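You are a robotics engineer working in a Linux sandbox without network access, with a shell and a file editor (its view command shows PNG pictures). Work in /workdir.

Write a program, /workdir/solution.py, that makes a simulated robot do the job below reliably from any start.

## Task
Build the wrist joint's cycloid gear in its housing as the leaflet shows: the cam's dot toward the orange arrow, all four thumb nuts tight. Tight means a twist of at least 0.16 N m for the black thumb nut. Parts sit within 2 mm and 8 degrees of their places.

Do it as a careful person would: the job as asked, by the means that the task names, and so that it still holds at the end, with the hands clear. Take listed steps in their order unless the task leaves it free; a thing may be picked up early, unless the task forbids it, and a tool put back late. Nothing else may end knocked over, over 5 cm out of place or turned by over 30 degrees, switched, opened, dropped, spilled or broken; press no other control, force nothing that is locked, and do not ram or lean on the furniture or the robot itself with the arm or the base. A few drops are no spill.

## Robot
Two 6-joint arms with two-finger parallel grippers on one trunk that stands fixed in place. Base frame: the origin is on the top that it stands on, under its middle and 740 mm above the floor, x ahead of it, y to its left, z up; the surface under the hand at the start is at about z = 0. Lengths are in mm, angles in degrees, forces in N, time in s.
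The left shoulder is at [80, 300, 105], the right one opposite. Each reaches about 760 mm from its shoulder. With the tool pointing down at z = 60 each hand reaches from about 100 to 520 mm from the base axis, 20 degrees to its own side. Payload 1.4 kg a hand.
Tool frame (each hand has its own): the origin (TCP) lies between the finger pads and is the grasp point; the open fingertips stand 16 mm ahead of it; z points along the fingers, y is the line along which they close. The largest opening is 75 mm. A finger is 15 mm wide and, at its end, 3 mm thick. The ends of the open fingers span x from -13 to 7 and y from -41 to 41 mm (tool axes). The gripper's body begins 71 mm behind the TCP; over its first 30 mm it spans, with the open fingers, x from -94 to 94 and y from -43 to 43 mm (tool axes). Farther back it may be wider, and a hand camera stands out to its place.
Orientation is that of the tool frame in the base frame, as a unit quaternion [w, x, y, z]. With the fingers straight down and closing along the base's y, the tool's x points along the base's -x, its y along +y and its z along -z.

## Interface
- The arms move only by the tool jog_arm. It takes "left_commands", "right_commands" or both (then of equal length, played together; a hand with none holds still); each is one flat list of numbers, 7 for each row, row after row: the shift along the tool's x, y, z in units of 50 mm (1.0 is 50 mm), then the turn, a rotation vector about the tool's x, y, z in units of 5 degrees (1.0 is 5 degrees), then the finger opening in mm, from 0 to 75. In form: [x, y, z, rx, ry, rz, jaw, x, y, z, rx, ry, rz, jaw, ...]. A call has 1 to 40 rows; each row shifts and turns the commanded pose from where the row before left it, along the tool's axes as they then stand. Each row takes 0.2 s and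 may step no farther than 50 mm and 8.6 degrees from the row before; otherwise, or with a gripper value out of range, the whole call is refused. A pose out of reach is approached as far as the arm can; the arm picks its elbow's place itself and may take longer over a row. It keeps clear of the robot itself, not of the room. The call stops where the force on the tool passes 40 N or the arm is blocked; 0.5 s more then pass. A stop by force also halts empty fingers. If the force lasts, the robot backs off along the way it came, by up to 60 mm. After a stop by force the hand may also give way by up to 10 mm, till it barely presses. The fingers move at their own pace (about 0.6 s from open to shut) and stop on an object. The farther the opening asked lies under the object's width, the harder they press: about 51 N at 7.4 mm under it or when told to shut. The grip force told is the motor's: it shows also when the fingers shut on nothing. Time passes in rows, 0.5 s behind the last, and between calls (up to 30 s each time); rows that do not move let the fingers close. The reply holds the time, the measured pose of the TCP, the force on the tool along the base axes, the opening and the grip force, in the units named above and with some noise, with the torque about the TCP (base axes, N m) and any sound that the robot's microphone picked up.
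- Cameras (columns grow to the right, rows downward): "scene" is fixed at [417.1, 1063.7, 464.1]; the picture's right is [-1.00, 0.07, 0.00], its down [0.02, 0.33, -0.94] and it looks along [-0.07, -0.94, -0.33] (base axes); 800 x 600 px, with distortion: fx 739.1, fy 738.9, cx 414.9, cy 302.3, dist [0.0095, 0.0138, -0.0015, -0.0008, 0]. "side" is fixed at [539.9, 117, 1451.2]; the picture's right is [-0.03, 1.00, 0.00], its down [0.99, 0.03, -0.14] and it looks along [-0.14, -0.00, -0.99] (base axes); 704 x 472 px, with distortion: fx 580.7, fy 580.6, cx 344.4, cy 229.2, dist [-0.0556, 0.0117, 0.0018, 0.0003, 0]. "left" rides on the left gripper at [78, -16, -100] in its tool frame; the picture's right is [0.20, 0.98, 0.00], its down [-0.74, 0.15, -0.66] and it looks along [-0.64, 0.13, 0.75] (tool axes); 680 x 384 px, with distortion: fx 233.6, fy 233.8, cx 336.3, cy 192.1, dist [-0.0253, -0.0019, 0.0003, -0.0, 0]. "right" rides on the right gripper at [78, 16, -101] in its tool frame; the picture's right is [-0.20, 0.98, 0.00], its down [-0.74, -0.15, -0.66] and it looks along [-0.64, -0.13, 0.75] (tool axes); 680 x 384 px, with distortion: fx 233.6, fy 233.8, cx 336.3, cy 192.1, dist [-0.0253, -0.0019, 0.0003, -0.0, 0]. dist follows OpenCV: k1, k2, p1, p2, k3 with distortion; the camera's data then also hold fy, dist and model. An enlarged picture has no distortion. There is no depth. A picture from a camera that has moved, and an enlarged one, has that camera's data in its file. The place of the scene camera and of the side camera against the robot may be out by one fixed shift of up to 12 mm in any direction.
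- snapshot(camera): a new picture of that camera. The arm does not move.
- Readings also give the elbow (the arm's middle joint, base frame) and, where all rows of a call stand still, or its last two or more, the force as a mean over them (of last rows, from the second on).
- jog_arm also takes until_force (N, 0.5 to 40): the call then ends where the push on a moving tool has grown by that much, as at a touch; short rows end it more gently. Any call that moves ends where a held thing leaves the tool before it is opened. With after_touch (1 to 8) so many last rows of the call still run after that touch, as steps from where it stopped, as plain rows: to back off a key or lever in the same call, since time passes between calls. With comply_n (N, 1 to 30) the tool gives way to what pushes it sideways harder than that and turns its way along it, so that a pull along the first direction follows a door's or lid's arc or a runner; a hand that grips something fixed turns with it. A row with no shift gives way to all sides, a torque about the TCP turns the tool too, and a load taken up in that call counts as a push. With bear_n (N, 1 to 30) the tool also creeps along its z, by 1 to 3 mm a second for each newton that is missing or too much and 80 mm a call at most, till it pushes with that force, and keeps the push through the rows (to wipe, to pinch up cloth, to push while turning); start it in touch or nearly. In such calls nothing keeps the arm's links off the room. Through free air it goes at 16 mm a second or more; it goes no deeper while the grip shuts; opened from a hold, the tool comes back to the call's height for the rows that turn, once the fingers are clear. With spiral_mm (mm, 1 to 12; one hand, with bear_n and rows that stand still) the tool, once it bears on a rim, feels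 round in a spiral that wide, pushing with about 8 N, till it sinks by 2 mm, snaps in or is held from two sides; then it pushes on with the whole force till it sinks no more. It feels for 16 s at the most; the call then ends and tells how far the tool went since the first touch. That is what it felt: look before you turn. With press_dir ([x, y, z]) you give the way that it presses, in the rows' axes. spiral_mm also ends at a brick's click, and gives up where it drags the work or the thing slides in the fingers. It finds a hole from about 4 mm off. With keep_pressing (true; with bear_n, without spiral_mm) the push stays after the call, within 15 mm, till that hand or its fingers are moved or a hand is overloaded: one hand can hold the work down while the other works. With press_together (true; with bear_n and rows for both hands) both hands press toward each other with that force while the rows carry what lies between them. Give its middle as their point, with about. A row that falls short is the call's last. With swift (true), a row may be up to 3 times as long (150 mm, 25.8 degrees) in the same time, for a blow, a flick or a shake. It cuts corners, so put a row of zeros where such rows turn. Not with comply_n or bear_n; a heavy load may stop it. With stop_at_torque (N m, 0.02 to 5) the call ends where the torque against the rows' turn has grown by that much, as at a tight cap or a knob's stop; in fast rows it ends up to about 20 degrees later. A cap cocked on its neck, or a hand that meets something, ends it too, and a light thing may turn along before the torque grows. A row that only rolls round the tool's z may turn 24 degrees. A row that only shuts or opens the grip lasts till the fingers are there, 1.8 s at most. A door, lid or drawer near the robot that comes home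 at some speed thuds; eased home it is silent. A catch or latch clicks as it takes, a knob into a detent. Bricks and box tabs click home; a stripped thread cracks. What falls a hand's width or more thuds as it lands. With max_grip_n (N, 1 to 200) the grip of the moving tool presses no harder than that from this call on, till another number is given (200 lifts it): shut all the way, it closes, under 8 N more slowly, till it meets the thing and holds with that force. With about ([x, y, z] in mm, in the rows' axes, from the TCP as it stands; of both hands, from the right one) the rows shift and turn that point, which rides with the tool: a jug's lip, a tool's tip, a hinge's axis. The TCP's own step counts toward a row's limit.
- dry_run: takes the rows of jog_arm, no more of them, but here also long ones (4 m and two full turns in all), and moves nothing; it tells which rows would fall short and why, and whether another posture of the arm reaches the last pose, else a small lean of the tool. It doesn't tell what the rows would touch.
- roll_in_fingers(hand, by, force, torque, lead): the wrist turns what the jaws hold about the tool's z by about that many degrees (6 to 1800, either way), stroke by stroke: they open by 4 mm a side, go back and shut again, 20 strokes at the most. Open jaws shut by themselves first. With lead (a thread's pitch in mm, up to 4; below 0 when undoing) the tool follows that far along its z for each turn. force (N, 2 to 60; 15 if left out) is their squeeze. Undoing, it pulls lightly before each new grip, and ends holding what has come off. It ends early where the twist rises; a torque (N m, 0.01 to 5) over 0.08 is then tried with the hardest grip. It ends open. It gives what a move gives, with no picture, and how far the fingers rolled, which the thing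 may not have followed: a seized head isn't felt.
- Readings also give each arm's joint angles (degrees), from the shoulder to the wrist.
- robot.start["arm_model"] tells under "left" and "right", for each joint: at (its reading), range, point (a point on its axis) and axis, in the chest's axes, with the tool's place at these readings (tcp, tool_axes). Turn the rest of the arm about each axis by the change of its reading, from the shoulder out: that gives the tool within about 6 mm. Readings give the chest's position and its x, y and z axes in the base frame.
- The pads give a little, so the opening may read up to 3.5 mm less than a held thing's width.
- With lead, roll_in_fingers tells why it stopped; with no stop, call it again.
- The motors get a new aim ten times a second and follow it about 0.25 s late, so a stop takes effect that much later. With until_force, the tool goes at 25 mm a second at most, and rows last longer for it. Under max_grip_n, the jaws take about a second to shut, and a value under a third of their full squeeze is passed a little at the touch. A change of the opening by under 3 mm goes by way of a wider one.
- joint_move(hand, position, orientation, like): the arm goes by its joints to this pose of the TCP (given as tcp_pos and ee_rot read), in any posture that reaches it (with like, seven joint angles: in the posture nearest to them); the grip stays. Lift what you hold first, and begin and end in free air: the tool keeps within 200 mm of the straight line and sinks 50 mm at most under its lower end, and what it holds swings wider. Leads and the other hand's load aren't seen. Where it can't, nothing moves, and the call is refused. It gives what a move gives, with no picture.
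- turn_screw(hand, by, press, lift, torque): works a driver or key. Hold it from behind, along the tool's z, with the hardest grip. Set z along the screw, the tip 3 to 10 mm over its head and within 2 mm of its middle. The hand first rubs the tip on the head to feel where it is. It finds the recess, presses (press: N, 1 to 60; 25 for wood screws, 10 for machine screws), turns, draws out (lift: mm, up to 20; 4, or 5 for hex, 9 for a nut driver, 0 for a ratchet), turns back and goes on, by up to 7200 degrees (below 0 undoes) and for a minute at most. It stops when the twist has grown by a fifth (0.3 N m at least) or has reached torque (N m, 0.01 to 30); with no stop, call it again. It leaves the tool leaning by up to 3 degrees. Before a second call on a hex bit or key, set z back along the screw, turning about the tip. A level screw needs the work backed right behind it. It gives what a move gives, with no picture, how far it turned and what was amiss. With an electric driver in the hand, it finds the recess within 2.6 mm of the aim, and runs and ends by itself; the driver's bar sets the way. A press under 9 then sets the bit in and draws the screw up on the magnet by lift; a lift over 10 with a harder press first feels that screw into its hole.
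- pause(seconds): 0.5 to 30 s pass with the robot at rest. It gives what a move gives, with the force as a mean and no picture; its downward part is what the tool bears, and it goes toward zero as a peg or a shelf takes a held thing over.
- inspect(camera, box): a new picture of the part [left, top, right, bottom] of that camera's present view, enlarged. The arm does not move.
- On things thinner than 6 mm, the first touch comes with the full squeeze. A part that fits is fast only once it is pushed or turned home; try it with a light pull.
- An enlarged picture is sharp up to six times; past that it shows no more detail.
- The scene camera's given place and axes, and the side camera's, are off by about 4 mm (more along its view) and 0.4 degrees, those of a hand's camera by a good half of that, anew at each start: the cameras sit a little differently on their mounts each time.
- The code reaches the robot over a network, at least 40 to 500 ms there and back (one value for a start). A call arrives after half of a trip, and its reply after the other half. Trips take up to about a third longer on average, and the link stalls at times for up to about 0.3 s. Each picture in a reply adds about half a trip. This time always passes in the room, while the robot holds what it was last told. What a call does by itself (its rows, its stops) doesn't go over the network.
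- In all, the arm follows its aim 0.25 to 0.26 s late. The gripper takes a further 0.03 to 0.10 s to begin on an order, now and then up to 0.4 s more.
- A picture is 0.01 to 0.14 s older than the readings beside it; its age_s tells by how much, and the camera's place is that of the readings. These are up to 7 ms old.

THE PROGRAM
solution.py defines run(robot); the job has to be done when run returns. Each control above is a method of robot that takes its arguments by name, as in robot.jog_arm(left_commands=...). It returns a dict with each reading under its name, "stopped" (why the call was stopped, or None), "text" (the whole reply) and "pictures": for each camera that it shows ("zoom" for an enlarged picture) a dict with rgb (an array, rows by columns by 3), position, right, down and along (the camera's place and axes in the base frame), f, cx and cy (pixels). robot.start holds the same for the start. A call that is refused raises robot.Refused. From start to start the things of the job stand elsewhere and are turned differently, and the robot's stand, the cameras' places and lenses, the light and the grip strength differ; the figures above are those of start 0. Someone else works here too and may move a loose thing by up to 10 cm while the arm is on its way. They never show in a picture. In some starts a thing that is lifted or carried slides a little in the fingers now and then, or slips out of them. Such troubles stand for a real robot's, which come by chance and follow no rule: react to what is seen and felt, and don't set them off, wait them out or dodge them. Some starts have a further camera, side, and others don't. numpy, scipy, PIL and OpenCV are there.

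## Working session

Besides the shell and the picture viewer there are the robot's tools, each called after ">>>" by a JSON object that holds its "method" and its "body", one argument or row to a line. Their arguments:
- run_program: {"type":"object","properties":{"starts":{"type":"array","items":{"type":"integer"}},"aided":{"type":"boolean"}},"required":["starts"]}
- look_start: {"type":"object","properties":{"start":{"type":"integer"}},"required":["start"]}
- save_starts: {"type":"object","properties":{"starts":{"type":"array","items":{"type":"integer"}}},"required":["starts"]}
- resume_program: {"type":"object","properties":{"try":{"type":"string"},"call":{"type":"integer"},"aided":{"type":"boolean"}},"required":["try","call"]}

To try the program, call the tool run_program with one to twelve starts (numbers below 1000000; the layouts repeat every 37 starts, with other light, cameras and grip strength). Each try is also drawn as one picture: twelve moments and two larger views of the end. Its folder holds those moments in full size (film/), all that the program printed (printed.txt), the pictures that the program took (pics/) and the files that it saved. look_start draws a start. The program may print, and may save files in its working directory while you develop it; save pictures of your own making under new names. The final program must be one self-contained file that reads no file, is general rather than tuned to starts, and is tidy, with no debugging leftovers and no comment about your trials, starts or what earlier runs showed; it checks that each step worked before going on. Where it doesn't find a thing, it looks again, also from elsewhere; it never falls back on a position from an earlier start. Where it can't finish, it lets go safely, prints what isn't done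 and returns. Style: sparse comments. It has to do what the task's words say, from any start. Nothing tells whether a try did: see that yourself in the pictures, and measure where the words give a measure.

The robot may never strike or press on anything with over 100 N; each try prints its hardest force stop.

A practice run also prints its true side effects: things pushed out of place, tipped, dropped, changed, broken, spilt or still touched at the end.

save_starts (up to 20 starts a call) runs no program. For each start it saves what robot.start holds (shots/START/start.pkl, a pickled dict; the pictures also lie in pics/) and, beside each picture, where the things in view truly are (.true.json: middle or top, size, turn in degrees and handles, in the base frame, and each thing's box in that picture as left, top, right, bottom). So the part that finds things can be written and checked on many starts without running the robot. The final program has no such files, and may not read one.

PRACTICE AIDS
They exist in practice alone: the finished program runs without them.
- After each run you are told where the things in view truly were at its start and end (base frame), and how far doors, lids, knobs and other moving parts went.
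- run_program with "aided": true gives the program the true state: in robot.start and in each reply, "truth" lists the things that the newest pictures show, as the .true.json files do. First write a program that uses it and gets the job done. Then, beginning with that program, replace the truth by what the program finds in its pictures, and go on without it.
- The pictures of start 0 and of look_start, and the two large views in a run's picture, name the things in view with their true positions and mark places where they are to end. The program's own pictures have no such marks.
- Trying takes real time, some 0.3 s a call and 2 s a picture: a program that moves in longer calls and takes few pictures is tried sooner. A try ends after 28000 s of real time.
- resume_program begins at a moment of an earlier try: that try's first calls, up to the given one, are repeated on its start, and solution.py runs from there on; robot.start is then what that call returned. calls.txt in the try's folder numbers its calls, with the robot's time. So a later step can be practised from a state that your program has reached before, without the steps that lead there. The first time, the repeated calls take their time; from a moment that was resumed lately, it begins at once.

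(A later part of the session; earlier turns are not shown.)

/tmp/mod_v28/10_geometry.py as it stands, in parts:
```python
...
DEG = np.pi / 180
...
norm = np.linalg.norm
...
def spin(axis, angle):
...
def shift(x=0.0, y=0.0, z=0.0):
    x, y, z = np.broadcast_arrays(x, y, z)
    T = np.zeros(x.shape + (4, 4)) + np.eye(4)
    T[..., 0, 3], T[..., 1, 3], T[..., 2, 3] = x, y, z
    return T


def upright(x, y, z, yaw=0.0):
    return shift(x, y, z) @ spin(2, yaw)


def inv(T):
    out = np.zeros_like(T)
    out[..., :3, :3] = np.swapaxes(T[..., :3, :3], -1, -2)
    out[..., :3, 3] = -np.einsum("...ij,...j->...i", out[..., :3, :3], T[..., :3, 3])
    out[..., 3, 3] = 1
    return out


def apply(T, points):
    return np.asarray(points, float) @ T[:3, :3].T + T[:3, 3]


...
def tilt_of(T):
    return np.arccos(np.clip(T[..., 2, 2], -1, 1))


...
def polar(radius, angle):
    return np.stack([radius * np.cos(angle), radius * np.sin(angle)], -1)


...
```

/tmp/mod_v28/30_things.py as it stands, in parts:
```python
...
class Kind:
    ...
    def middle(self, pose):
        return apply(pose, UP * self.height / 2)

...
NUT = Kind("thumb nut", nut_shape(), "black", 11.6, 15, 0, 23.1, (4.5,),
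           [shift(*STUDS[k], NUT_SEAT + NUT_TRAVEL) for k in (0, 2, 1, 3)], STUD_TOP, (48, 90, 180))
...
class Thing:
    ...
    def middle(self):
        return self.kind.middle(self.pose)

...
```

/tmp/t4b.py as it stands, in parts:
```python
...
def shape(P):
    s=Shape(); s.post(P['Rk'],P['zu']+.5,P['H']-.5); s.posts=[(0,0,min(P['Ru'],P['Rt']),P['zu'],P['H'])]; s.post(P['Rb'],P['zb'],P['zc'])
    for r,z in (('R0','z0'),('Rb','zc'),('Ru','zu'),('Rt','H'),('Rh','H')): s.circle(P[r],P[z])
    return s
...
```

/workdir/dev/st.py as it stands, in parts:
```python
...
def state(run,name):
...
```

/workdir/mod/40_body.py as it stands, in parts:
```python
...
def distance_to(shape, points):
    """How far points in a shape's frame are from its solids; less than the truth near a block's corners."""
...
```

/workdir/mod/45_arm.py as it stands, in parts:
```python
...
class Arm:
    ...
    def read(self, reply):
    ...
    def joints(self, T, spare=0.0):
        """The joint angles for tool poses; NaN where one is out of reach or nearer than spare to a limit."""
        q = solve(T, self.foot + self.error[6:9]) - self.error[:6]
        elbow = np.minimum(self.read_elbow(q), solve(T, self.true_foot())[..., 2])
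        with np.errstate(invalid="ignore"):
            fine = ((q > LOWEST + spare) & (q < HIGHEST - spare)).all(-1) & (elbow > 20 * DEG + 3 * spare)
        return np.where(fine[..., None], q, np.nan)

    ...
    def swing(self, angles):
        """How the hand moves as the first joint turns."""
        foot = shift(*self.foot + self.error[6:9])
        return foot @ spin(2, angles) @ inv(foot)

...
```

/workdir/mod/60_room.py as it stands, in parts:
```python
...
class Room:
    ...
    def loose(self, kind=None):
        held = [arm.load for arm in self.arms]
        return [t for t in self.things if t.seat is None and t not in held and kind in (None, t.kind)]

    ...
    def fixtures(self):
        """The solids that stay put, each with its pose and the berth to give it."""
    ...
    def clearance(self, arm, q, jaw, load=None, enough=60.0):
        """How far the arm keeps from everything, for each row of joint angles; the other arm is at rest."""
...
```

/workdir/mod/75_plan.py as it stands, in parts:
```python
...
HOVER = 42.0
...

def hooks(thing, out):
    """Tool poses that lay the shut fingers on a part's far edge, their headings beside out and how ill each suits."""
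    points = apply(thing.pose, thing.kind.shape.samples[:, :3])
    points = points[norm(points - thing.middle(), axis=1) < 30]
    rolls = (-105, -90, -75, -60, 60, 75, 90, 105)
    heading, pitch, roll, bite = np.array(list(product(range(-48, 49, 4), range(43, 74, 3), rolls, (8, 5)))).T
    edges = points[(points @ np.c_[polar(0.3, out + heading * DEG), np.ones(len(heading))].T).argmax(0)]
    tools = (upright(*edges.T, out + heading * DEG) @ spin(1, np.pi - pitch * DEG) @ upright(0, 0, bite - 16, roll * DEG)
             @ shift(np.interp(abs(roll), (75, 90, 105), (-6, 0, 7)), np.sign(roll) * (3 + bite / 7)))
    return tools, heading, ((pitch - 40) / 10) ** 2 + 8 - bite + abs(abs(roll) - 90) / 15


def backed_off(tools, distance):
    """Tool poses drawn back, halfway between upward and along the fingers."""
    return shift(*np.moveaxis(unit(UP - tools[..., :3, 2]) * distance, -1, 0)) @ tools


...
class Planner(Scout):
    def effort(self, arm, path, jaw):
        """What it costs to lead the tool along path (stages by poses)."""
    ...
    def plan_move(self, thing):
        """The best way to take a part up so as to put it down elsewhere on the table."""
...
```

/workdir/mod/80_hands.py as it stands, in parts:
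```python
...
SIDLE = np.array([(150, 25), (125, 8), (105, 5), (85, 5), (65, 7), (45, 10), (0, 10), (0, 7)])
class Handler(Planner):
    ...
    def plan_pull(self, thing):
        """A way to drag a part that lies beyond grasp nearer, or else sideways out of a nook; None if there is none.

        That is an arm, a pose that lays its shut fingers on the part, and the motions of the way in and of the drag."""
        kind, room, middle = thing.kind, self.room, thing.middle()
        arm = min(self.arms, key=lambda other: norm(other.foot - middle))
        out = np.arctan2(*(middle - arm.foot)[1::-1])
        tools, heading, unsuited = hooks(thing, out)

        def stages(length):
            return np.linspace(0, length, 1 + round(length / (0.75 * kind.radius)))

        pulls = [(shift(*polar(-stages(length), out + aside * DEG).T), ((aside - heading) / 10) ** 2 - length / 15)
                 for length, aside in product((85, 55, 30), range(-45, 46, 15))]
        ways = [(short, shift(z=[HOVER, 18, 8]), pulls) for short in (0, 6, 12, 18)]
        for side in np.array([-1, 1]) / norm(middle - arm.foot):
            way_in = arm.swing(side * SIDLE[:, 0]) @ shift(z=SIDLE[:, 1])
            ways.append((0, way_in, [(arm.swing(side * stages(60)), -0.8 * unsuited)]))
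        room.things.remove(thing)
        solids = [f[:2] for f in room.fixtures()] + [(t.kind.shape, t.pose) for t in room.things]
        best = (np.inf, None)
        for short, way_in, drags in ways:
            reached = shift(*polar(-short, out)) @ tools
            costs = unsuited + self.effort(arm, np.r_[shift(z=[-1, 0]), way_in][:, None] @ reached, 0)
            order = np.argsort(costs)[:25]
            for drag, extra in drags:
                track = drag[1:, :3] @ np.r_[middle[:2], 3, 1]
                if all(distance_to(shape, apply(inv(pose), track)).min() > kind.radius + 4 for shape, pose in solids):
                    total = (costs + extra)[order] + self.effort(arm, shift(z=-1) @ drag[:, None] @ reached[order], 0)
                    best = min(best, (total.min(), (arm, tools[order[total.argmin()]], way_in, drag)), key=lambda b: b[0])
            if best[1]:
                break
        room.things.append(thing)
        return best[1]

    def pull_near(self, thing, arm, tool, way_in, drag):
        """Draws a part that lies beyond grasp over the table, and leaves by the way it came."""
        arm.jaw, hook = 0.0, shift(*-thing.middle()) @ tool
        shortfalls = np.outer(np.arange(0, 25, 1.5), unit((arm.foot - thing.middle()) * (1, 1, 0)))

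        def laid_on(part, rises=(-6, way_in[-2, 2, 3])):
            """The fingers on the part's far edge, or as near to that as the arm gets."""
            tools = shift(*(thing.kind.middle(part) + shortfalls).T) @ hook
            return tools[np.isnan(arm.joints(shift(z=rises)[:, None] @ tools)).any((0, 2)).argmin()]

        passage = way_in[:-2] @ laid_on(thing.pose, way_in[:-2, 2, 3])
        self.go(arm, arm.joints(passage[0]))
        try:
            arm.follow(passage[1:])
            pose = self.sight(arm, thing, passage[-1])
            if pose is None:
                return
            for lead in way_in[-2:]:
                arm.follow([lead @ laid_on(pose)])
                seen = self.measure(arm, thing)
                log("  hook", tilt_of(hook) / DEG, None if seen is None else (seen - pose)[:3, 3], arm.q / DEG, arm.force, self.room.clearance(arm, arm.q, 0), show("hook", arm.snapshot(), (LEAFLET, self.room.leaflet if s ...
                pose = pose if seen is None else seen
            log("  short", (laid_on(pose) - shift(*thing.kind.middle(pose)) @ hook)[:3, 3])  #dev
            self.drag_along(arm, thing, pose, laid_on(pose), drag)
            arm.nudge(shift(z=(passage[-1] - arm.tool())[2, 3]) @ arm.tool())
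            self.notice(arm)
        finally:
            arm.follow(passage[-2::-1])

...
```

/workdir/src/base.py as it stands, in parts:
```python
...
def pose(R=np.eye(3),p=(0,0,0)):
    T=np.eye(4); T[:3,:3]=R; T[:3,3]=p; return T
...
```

```bash
cd /workdir && cat > /tmp/e5.py <<'EOF'
import sys; sys.path.insert(0,'/tmp')
from ed import sub
s=open('/workdir/mod/75_plan.py').read()
i=s.index('def hooks(');j=s.index('def backed_off(')
s=s[:i]+'''def hooks(thing, out, side):
    """Tool poses that lay the shut fingers on a part, their headings beside out, and how ill each suits.

    They bear on its far edge or, for a drag to the left (side 1) or the right (-1), on the edge that trails."""
    points = apply(thing.pose, thing.kind.shape.samples[:, :3])
    points = points[norm(points - thing.middle(), axis=1) < 30]
    rolls = -side * np.array([60, 68, 76]) if side else (-105, -90, -75, -60, 60, 75, 90, 105)
    bites = range(9, 30, 4) if side else (8, 5)
    heading, pitch, roll, bite = np.array(list(product(range(-48, 49, 4), range(43, 74, 3), rolls, bites))).T
    edges = points[(points @ np.c_[polar(0.3, out + (heading - 90 * side) * DEG), np.ones(len(heading))].T).argmax(0)]
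    across = -3 if side else np.interp(abs(roll), (75, 90, 105), (-6, 0, 7))
    tools = (upright(*edges.T, out + heading * DEG) @ spin(1, np.pi - pitch * DEG) @ upright(0, 0, bite - 16, roll * DEG)
             @ shift(across, np.sign(roll) * (3 + bite / 7)))
    return tools, heading, abs(roll) / 20 if side else ((pitch - 40) / 10) ** 2 + 8 - bite + abs(abs(roll) - 90) / 15


'''+s[j:]
open('/workdir/mod/75_plan.py','w').write(s)
s=open('/workdir/mod/80_hands.py').read()
i=s.index('        tools, heading, unsuited = hooks');j=s.index('    def pull_near(')
s=s[:i]+'''        room.things.remove(thing)
        solids = [f[:2] for f in room.fixtures()] + [(t.kind.shape, t.pose) for t in room.things]

        def stages(length):
            return np.linspace(0, length, 1 + round(length / (0.75 * kind.radius)))

        best = (np.inf, None)
        for side, short in ((0, 0), (0, 6), (0, 12), (0, 18), (-1, 0), (1, 0)):
            tools, heading, costs = hooks(thing, out, side)
            if side:
                turn = side / norm(middle - arm.foot)
                way_in, drags = arm.swing(turn * SIDLE[:, 0]) @ shift(z=SIDLE[:, 1]), [(arm.swing(turn * stages(60)), 0)]
            else:
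                way_in = shift(z=[HOVER, 18, 8])
                drags = [(shift(*polar(-stages(length), out + aside * DEG).T), ((aside - heading) / 10) ** 2 - length / 15)
                         for length, aside in product((85, 55, 30), range(-45, 46, 15))]
            reached = shift(*polar(-short, out)) @ tools
            costs = costs + self.effort(arm, np.r_[shift(z=[-1, 0]), way_in][:, None] @ reached, 0)
            order = np.argsort(costs)[:25]
            for drag, extra in drags:
                track = drag[1:, :3] @ np.r_[middle[:2], 3, 1]
                if all(distance_to(shape, apply(inv(pose), track)).min() > kind.radius + 4 for shape, pose in solids):
                    total = (costs + extra)[order] + self.effort(arm, shift(z=-1) @ drag[:, None] @ reached[order], 0)
                    best = min(best, (total.min(), (arm, tools[order[total.argmin()]], way_in, drag)), key=lambda b: b[0])
            if best[1]:
                break
        room.things.append(thing)
        return best[1]

'''+s[j:]
open('/workdir/mod/80_hands.py','w').write(s)
EOF
python3 /tmp/e5.py; cat > /tmp/t12.py <<'EOF'
import sys; sys.path.insert(0,'/workdir/dev')
from st import *
for run in ('029_start133','029_start22','029_start59','029_start96'):
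  s=state(run,'survey')
  t=max(s.room.loose(NUT),key=lambda t:t.pose[0,3]); arm=s.arms[1]; s.room.things=[t]
  print(run,t.middle())
  for k in range(8):
    t0=time.time(); p=s.plan_pull(t)
    if not p: print('none'); break
    arm,tool,way,drag=p; s.room.things.remove(t)
    print(' ',len(way),len(drag),round(180-tilt_of(tool)/DEG),(arm.joints(tool)/DEG).round(),(drag[-1]@tool-tool)[:2,3].round(), s.room.clearance(arm,np.nan_to_num(arm.joints(way@tool)),0).round(),s.room.clearance(arm,np.nan_to_num(arm.joints(drag@tool)),0).round(),round(time.time()-t0,1))
    s.room.things.append(t); arm.jaw=0; arm.width=0
    t.pose=drag[-1 if len(way)>3 else 2]@t.pose
    if s.plan_move(t).cost<99: print('  graspable'); break
EOF
python3 /tmp/t12.py
```

```text
029_start133 [ 776.96 -122.52    7.5 ]
none
029_start22 [ 775.58 -124.02    7.5 ]
  8 8 70 [ 10.  69.  52. -15.  -7.  69.] [ 13. -58.] [24.  6.  2.  8.  9.  5.  3.  4.] [2. 5. 5. 5. 5. 5. 5. 5.] 1.8
  3 11 67 [  7.  67.  54.  -9. -28. -99.] [-66. -54.] [6. 6. 6.] [6. 5. 4. 4. 5. 5. 4. 4. 3. 8. 8.] 1.8
  3 11 64 [   5.   64.   58.   -4.  -32. -104.] [-66. -53.] [11.  8.  8.] [ 8.  7.  9.  8.  7.  6.  7. 11. 12. 12. 12.] 2.2
  3 11 61 [   5.   61.   62.   -2.  -31. -105.] [-67. -52.] [9. 8. 8.] [ 8.  7.  6. 10. 10.  9. 12. 13. 13. 13. 13.] 2.4
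  3 11 55 [   4.   58.   62.    7.  -28. -108.] [-68. -51.] [12.  8.  8.] [ 5.  7. 10.  9.  9. 12. 12. 12. 12. 12. 12.] 3.4
  graspable
029_start59 [ 779.08 -116.97    7.5 ]
none
029_start96 [ 769.53 -130.61    7.5 ]
  8 8 70 [ 11.  73.  42. -10.  -7.  61.] [ 13. -59.] [30. 13.  2. 10.  9.  5.  3.  5.] [2. 5. 5. 5. 5. 5. 5. 5.] 2.7
  3 11 67 [   6.   68.   54.   -9.  -28. -100.] [-66. -53.] [8. 5. 5.] [5. 5. 4. 6. 5. 4. 5. 6. 8. 8. 8.] 1.8
  3 11 64 [   5.   65.   57.   -5.  -32. -104.] [-67. -52.] [10. 10. 10.] [ 7.  9.  8.  7.  9. 10. 11. 12. 12. 12. 12.] 2.5
  3 11 58 [   5.   62.   57.    4.  -29. -107.] [-68. -52.] [14. 10.  7.] [ 7.  8. 12. 11. 10. 12. 12. 12. 12. 12. 12.] 2.3
  graspable
```

```bash
cd /workdir && ls mod dev /tmp/mod_v28 && wc -l mod/*.py && diff -r /tmp/mod_v28 mod | head -400
```

```text
/tmp/mod_v28:
10_geometry.py
15_dev.py
20_vision.py
30_things.py
40_body.py
45_arm.py
50_sight.py
60_room.py
70_eyes.py
75_plan.py
80_hands.py
85_fitting.py
90_job.py

dev:
bl.py
col.py
cov.py
dimfit.py
dims.py
dims2.py
dv.py
env.py
env2.py
fing.py
fing2.py
fp.py
fp2.py
gt.pkl
gt.py
hf.py
inhand.py
lag.py
lag2.py
lag3.py
plan.py
plan2.py
plan3.py
safe.py
sag.py
sag2.py
slips.py
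st.py
sv.py
wall.py
x_hard.py
x_lib.py
x_main.py
x_pull.py
x_survey.py
x_t.py

mod:
10_geometry.py
15_dev.py
20_vision.py
30_things.py
40_body.py
45_arm.py
50_sight.py
60_room.py
70_eyes.py
75_plan.py
80_hands.py
85_fitting.py
90_job.py
   101 mod/10_geometry.py
    21 mod/15_dev.py
   258 mod/20_vision.py
   182 mod/30_things.py
   121 mod/40_body.py
   250 mod/45_arm.py
    87 mod/50_sight.py
   141 mod/60_room.py
   436 mod/70_eyes.py
   207 mod/75_plan.py
   261 mod/80_hands.py
   228 mod/85_fitting.py
   145 mod/90_job.py
  2438 total
diff -r /tmp/mod_v28/40_body.py mod/40_body.py
96c96,98
<     shape.blocks.append(np.r_[box_planes([-209, 0, -5], [209, 175, 258]), [[0, -slope[2], slope[1], -1.0]]])
---
>     face, back = [0, -slope[2], slope[1], -1.0], [0, slope[2], -slope[1], -5.0]
>     shape.blocks += [np.r_[box_planes([-209, 0, -5], [209, 175, 258]), [face, back]],
>                      np.r_[box_planes([-110, 0, -5], [110, 175, 258]), [face]], box_planes([-209, 0, -5], [209, 175, 3])]
diff -r /tmp/mod_v28/45_arm.py mod/45_arm.py
76a77,81
>     def swing(self, angles):
>         """How the hand moves as the first joint turns."""
>         foot = shift(*self.foot + self.error[6:9])
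>         return foot @ spin(2, angles) @ inv(foot)
> 
233a239,244
> 
>     def follow(self, goals):
>         for goal in goals:
>             self.nudge(goal)
>             self.settle(goal, 1.5)
>             log("   follow", (self.tool() - goal)[:3, 3], self.force, (self.aimed() - self.q) / DEG)  #dev
diff -r /tmp/mod_v28/60_room.py mod/60_room.py
111c111,112
<         nodes = np.r_[ends, raised[~np.isnan(raised[:, 0])]]
---
>         swung = np.vstack([ends + np.array([turn, -rise, 0, 0, 0, 0]) * DEG for turn, rise in product((-8, 8), (1.5, 12))])
>         nodes = np.r_[ends, raised[~np.isnan(raised[:, 0])], swung.clip(LOWEST, HIGHEST)]
diff -r /tmp/mod_v28/75_plan.py mod/75_plan.py
62a63,78
> def hooks(thing, out, side):
>     """Tool poses that lay the shut fingers on a part, their headings beside out, and how ill each suits.
> 
>     They bear on its far edge or, for a drag to the left (side 1) or the right (-1), on the edge that trails."""
>     points = apply(thing.pose, thing.kind.shape.samples[:, :3])
>     points = points[norm(points - thing.middle(), axis=1) < 30]
>     rolls = -side * np.array([60, 68, 76]) if side else (-105, -90, -75, -60, 60, 75, 90, 105)
>     bites = range(9, 30, 4) if side else (8, 5)
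>     heading, pitch, roll, bite = np.array(list(product(range(-48, 49, 4), range(43, 74, 3), rolls, bites))).T
>     edges = points[(points @ np.c_[polar(0.3, out + (heading - 90 * side) * DEG), np.ones(len(heading))].T).argmax(0)]
>     across = -3 if side else np.interp(abs(roll), (75, 90, 105), (-6, 0, 7))
>     tools = (upright(*edges.T, out + heading * DEG) @ spin(1, np.pi - pitch * DEG) @ upright(0, 0, bite - 16, roll * DEG)
>              @ shift(across, np.sign(roll) * (3 + bite / 7)))
>     return tools, heading, abs(roll) / 20 if side else ((pitch - 40) / 10) ** 2 + 8 - bite + abs(abs(roll) - 90) / 15
> 
> 
diff -r /tmp/mod_v28/80_hands.py mod/80_hands.py
2a3,6
> # How the hand sidles up to a part that it cannot come down on: how far aside and how high.
> SIDLE = np.array([(150, 25), (125, 8), (105, 5), (85, 5), (65, 7), (45, 10), (0, 10), (0, 7)])
> 
> 
174,175c178,179
<     def plan_pull(self, thing, short=0.0):
<         """An arm, a pose that lays its shut fingers on a part's far edge, and a shift that brings the part nearer.
---
>     def plan_pull(self, thing):
>         """A way to drag a part that lies beyond grasp nearer, or else sideways out of a nook; None if there is none.
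177c181
<         The arm may fall short of that pose by the given distance."""
---
>         That is an arm, a pose that lays its shut fingers on the part, and the motions of the way in and of the drag."""
181,189d184
<         points = apply(thing.pose, kind.shape.samples[:, :3])
<         points = points[norm(points - middle, axis=1) < 30]
<         rolls = (-105, -90, -75, -60, 60, 75, 90, 105)
<         heading, pitch, roll, bite = np.array(list(product(range(-48, 49, 4), range(43, 74, 3), rolls, (8, 5)))).T
<         edges = points[(points @ np.c_[polar(0.3, out + heading * DEG), np.ones(len(heading))].T).argmax(0)]
<         tools = (upright(*edges.T, out + heading * DEG) @ spin(1, np.pi - pitch * DEG) @ upright(0, 0, bite - 16, roll * DEG)
<                  @ shift(np.interp(abs(roll), (75, 90, 105), (-6, 0, 7)), np.sign(roll) * (3 + bite / 7)))
<         reached = shift(*polar(-short, out)) @ tools
<         costs = ((pitch - 40) / 10) ** 2 + 8 - bite + abs(abs(roll) - 90) / 15
191,192d185
<         costs += self.effort(arm, np.array([shift(z=z) @ reached for z in (-1, 0, 18, HOVER)]), 0)
<         order = np.argsort(costs)[:25]
194,201c187,210
<         best = (np.inf, arm, None, None)
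<         for length, aside in product((85, 55, 30), range(-45, 46, 15)):
<             pull = np.r_[polar(-length, out + aside * DEG), 0]
<             way = np.linspace(0, pull, 9)[1:] + np.r_[middle[:2], 3]
<             if all(distance_to(shape, apply(inv(pose), way)).min() > kind.radius + 4 for shape, pose in solids):
<                 path = np.array([shift(*pull * part - UP) @ reached[order] for part in np.linspace(0, 1, 5)])
<                 total = costs[order] + self.effort(arm, path, 0) + ((aside - heading[order]) / 10) ** 2 - length / 15
<                 best = min(best, (total.min(), arm, tools[order][total.argmin()], pull), key=lambda option: option[0])
---
> 
>         def stages(length):
>             return np.linspace(0, length, 1 + round(length / (0.75 * kind.radius)))
> 
>         best = (np.inf, None)
>         for side, short in ((0, 0), (0, 6), (0, 12), (0, 18), (-1, 0), (1, 0)):
>             tools, heading, costs = hooks(thing, out, side)
>             if side:
>                 turn = side / norm(middle - arm.foot)
>                 way_in, drags = arm.swing(turn * SIDLE[:, 0]) @ shift(z=SIDLE[:, 1]), [(arm.swing(turn * stages(60)), 0)]
>             else:
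>                 way_in = shift(z=[HOVER, 18, 8])
>                 drags = [(shift(*polar(-stages(length), out + aside * DEG).T), ((aside - heading) / 10) ** 2 - length / 15)
>                          for length, aside in product((85, 55, 30), range(-45, 46, 15))]
>             reached = shift(*polar(-short, out)) @ tools
>             costs = costs + self.effort(arm, np.r_[shift(z=[-1, 0]), way_in][:, None] @ reached, 0)
>             order = np.argsort(costs)[:25]
>             for drag, extra in drags:
>                 track = drag[1:, :3] @ np.r_[middle[:2], 3, 1]
>                 if all(distance_to(shape, apply(inv(pose), track)).min() > kind.radius + 4 for shape, pose in solids):
>                     total = (costs + extra)[order] + self.effort(arm, shift(z=-1) @ drag[:, None] @ reached[order], 0)
>                     best = min(best, (total.min(), (arm, tools[order[total.argmin()]], way_in, drag)), key=lambda b: b[0])
>             if best[1]:
>                 break
203,205c212
<         if np.isfinite(best[0]):
<             return best[1:]
<         return self.plan_pull(thing, short + 6) if short < 18 else None
---
>         return best[1]
207,208c214,215
<     def pull_near(self, thing, arm, tool, pull):
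<         """Draws a part that lies beyond grasp over the table."""
---
>     def pull_near(self, thing, arm, tool, way_in, drag):
>         """Draws a part that lies beyond grasp over the table, and leaves by the way it came."""
212c219
<         def laid_on(part, rises=(-6, 18)):
---
>         def laid_on(part, rises=(-6, way_in[-2, 2, 3])):
215c222
<             return tools[np.isnan(arm.joints(np.array([shift(z=z) @ tools for z in rises]))).any((0, 2)).argmin()]
---
>             return tools[np.isnan(arm.joints(shift(z=rises)[:, None] @ tools)).any((0, 2)).argmin()]
217,228c224,244
<         pose = self.sight(arm, thing, shift(z=HOVER) @ laid_on(thing.pose, [HOVER]))
<         if pose is None:
<             return
<         for rise in (18, 8):
<             goal = shift(z=rise) @ laid_on(pose)
<             arm.nudge(goal)
<             arm.settle(goal, 1.5)
<             seen = self.measure(arm, thing)
<             log("  hook", tilt_of(hook) / DEG, None if seen is None else (seen - pose)[:3, 3], arm.q / DEG)  #dev
<             pose = pose if seen is None else seen
<         tool = laid_on(pose)
<         log("  short", (tool - shift(*thing.kind.middle(pose)) @ hook)[:3, 3])  #dev
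---
>         passage = way_in[:-2] @ laid_on(thing.pose, way_in[:-2, 2, 3])
>         self.go(arm, arm.joints(passage[0]))
>         try:
>             arm.follow(passage[1:])
>             pose = self.sight(arm, thing, passage[-1])
>             if pose is None:
>                 return
>             for lead in way_in[-2:]:
>                 arm.follow([lead @ laid_on(pose)])
>                 seen = self.measure(arm, thing)
>                 log("  hook", tilt_of(hook) / DEG, None if seen is None else (seen - pose)[:3, 3], arm.q / DEG, arm.force, self.room.clearance(arm, arm.q, 0), show("hook", arm.snapshot(), (LEAFLET, self.room.leaflet if self.room.leaflet is not None else np.eye(4))))  #dev
>                 pose = pose if seen is None else seen
>             log("  short", (laid_on(pose) - shift(*thing.kind.middle(pose)) @ hook)[:3, 3])  #dev
>             self.drag_along(arm, thing, pose, laid_on(pose), drag)
>             arm.nudge(shift(z=(passage[-1] - arm.tool())[2, 3]) @ arm.tool())
>             self.notice(arm)
>         finally:
>             arm.follow(passage[-2::-1])
> 
>     def drag_along(self, arm, thing, pose, tool, drag):
>         """Presses lightly on a part and moves the hand, for as long as the part is seen to follow."""
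230,231c246
<         parts = np.linspace(0, 1, 1 + round(norm(pull) / (0.75 * thing.kind.radius)))
<         path = arm.joints(np.array([shift(*pull * part - 6 * UP) @ tool for part in parts]))
---
>         path = arm.joints(shift(z=-6) @ drag @ tool)
245,248c260
<                 break
<         arm.nudge(shift(z=HOVER) @ arm.tool())
<         self.notice(arm)
< 
---
>                 return
diff -r /tmp/mod_v28/90_job.py mod/90_job.py
61a62,64
>         def gap(q):
>             return self.room.clearance(arm, q, max(arm.jaw, arm.width), arm.cargo())[0]
> 
63c66
<             if self.room.clearance(arm, arm.q, max(arm.jaw, arm.width), arm.cargo())[0] > 8:
---
>             if gap(arm.q) > 8:
65c68,69
<             if not np.isnan(arm.joints(shift(z=rise) @ arm.tool())).any():
---
>             raised = arm.joints(shift(z=rise) @ arm.tool())
>             if not np.isnan(raised).any() and gap(raised) > min(gap(arm.q) - 2, 2):
```

```bash
cd /workdir && cat /tmp/t12.py /tmp/t14.py dev/x_hard.py dev/st.py build.sh /tmp/ed.py
```

```text
import sys; sys.path.insert(0,'/workdir/dev')
from st import *
for run in ('029_start133','029_start22','029_start59','029_start96'):
  s=state(run,'survey')
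  t=max(s.room.loose(NUT),key=lambda t:t.pose[0,3]); arm=s.arms[1]; s.room.things=[t]
  print(run,t.middle())
  for k in range(8):
    t0=time.time(); p=s.plan_pull(t)
    if not p: print('none'); break
    arm,tool,way,drag=p; s.room.things.remove(t)
    print(' ',len(way),len(drag),round(180-tilt_of(tool)/DEG),(arm.joints(tool)/DEG).round(),(drag[-1]@tool-tool)[:2,3].round(), s.room.clearance(arm,np.nan_to_num(arm.joints(way@tool)),0).round(),s.room.clearance(arm,np.nan_to_num(arm.joints(drag@tool)),0).round(),round(time.time()-t0,1))
    s.room.things.append(t); arm.jaw=0; arm.width=0
    t.pose=drag[-1 if len(way)>3 else 2]@t.pose
    if s.plan_move(t).cost<99: print('  graspable'); break
import sys; sys.path.insert(0,'/workdir/dev')
from st import *
for run in ('029_start133','029_start22','029_start59','029_start96'):
    s=state(run,'survey')
    t=max(s.room.loose(NUT),key=lambda t:t.pose[0,3]); arm=s.arms[1]; s.room.things=[]
    m=t.middle(); out=np.arctan2(*(m-arm.foot)[1::-1]); kind=t.kind
    print(run,m,norm(m-arm.foot),apply(inv(s.room.leaflet),m), arm.true_foot()-arm.foot, arm.error[6:9])
    points = apply(t.pose, kind.shape.samples[:, :3])
    heading, pitch, roll, bite = np.array(list(product(range(-12, 33, 2), range(58, 78, 3), range(45,81,5), (6,9,12,15,18,22)))).T
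    edges = points[(points @ np.c_[polar(0.3, out + heading * DEG+np.pi/2), np.ones(len(heading))].T).argmax(0)]
    thick=np.interp(16-bite,[f[0] for f in FINGER[::-1]],[f[2] for f in FINGER[::-1]])
    tools = (upright(*edges.T, out + heading * DEG) @ spin(1, np.pi - pitch * DEG) @ upright(0, 0, bite - 16, roll * DEG) @ shift(-4, thick))
    def cl(T):
        q=arm.joints(T,2.5*DEG); ok=np.nonzero(~np.isnan(q).any(1))[0]; c=np.full(len(T),-99.)
        if len(ok): c[ok]=np.concatenate([s.room.clearance(arm,q[k],0,enough=30) for k in np.array_split(ok,20) if len(k)])
        return c
    c=np.minimum(cl(tools),cl(shift(z=7)@tools)); o=np.argsort(-c)[:4]
    for j in o:
        q=arm.joints(tools[j:j+1]); cen,rad,link=s.room.balls(arm,q,0); L=apply(inv(s.room.leaflet),cen[0]); d=distance_to(LEAFLET,L)-rad; k=np.argsort(d)[:3]
        print('  ',heading[j],pitch[j],roll[j],bite[j],c[j].round(1),'elbow %.0f'%(q[0,2]/DEG),[(body_balls(-1,0)[i].round().astype(int).tolist(),round(float(d[i]))) for i in k],'table',round((cen[0,:,2]-rad).min()))
def run(robot):
    b = Builder(robot); b.set_up(); b.survey(lambda: not b.missing(), 14); _save(b, "survey"); room = b.room
    far = lambda t: min(norm(a.foot - t.middle()) for a in b.arms)
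    out = [k.name for k in b.missing()]; n = len(room.things)
    for _ in range(16):
        b.survey(lambda: len(room.things) >= n, 5)
        L = [t for t in room.loose() if far(t) > 630 and not t.moves or not stands(t.pose)]
        if not L: break
        t = max(L, key=far); plan = b.plan_move(t); log("HARD", t.kind.name, far(t), plan.cost, plan.spare)
        out.append("%s%.0f/%.0f/%.0f" % (t.kind.name[0], far(t), tilt_of(t.pose) / DEG, plan.cost))
        if np.isfinite(plan.cost): b.attempt(lambda: b.handle(plan, None))
        else:
            pull = b.plan_pull(t)
            if pull: log("PULL", 180 - tilt_of(pull[1]) / DEG, len(pull[2]), (pull[3][-1] @ pull[1] - pull[1])[:2, 3]); b.attempt(lambda: b.pull_near(t, *pull))
            else: out.append("none"); b.lose(t)
    print(*out)
from dv import *
S=load(); exec('from sol_99 import *'); S.log=lambda *a:None
def state(run,name):
    d,arms,room,things=pickle.load(open(f'/workdir/runs/{run}/{name}.state','rb')); s=Builder.__new__(Builder); s.__dict__.update(d); s.arms=[]
    start=pickle.load(open('/workdir/shots/0/start.pkl','rb'))
    for a in arms:
        arm=Arm.__new__(Arm); arm.__dict__.update(a); s.arms.append(arm); arm.lens=Picture(start['pictures'][arm.name])
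    s.room=Room(s.arms); s.room.__dict__.update(room)
    s.room.things=[Thing(next(k for k in KINDS if k.name==n),p,seat) for n,p,seat in things]
    return s
#!/bin/bash
# build.sh [final | extra.py]
cd /workdir
if [ "$1" = final ]; then cat mod/*.py | grep -v '#dev$' > solution.py; else cat mod/*.py $1 > solution.py; fi
python3 -m py_compile solution.py && wc -l solution.py
def sub(f,a,b,n=1):
    f='/workdir/mod/'+[x for x in __import__('os').listdir('/workdir/mod') if x.startswith(str(f))][0]
    s=open(f).read(); assert s.count(a)>=1,(f,a); assert n==0 or s.count(a)==1,('many',a); open(f,'w').write(s.replace(a,b))
```

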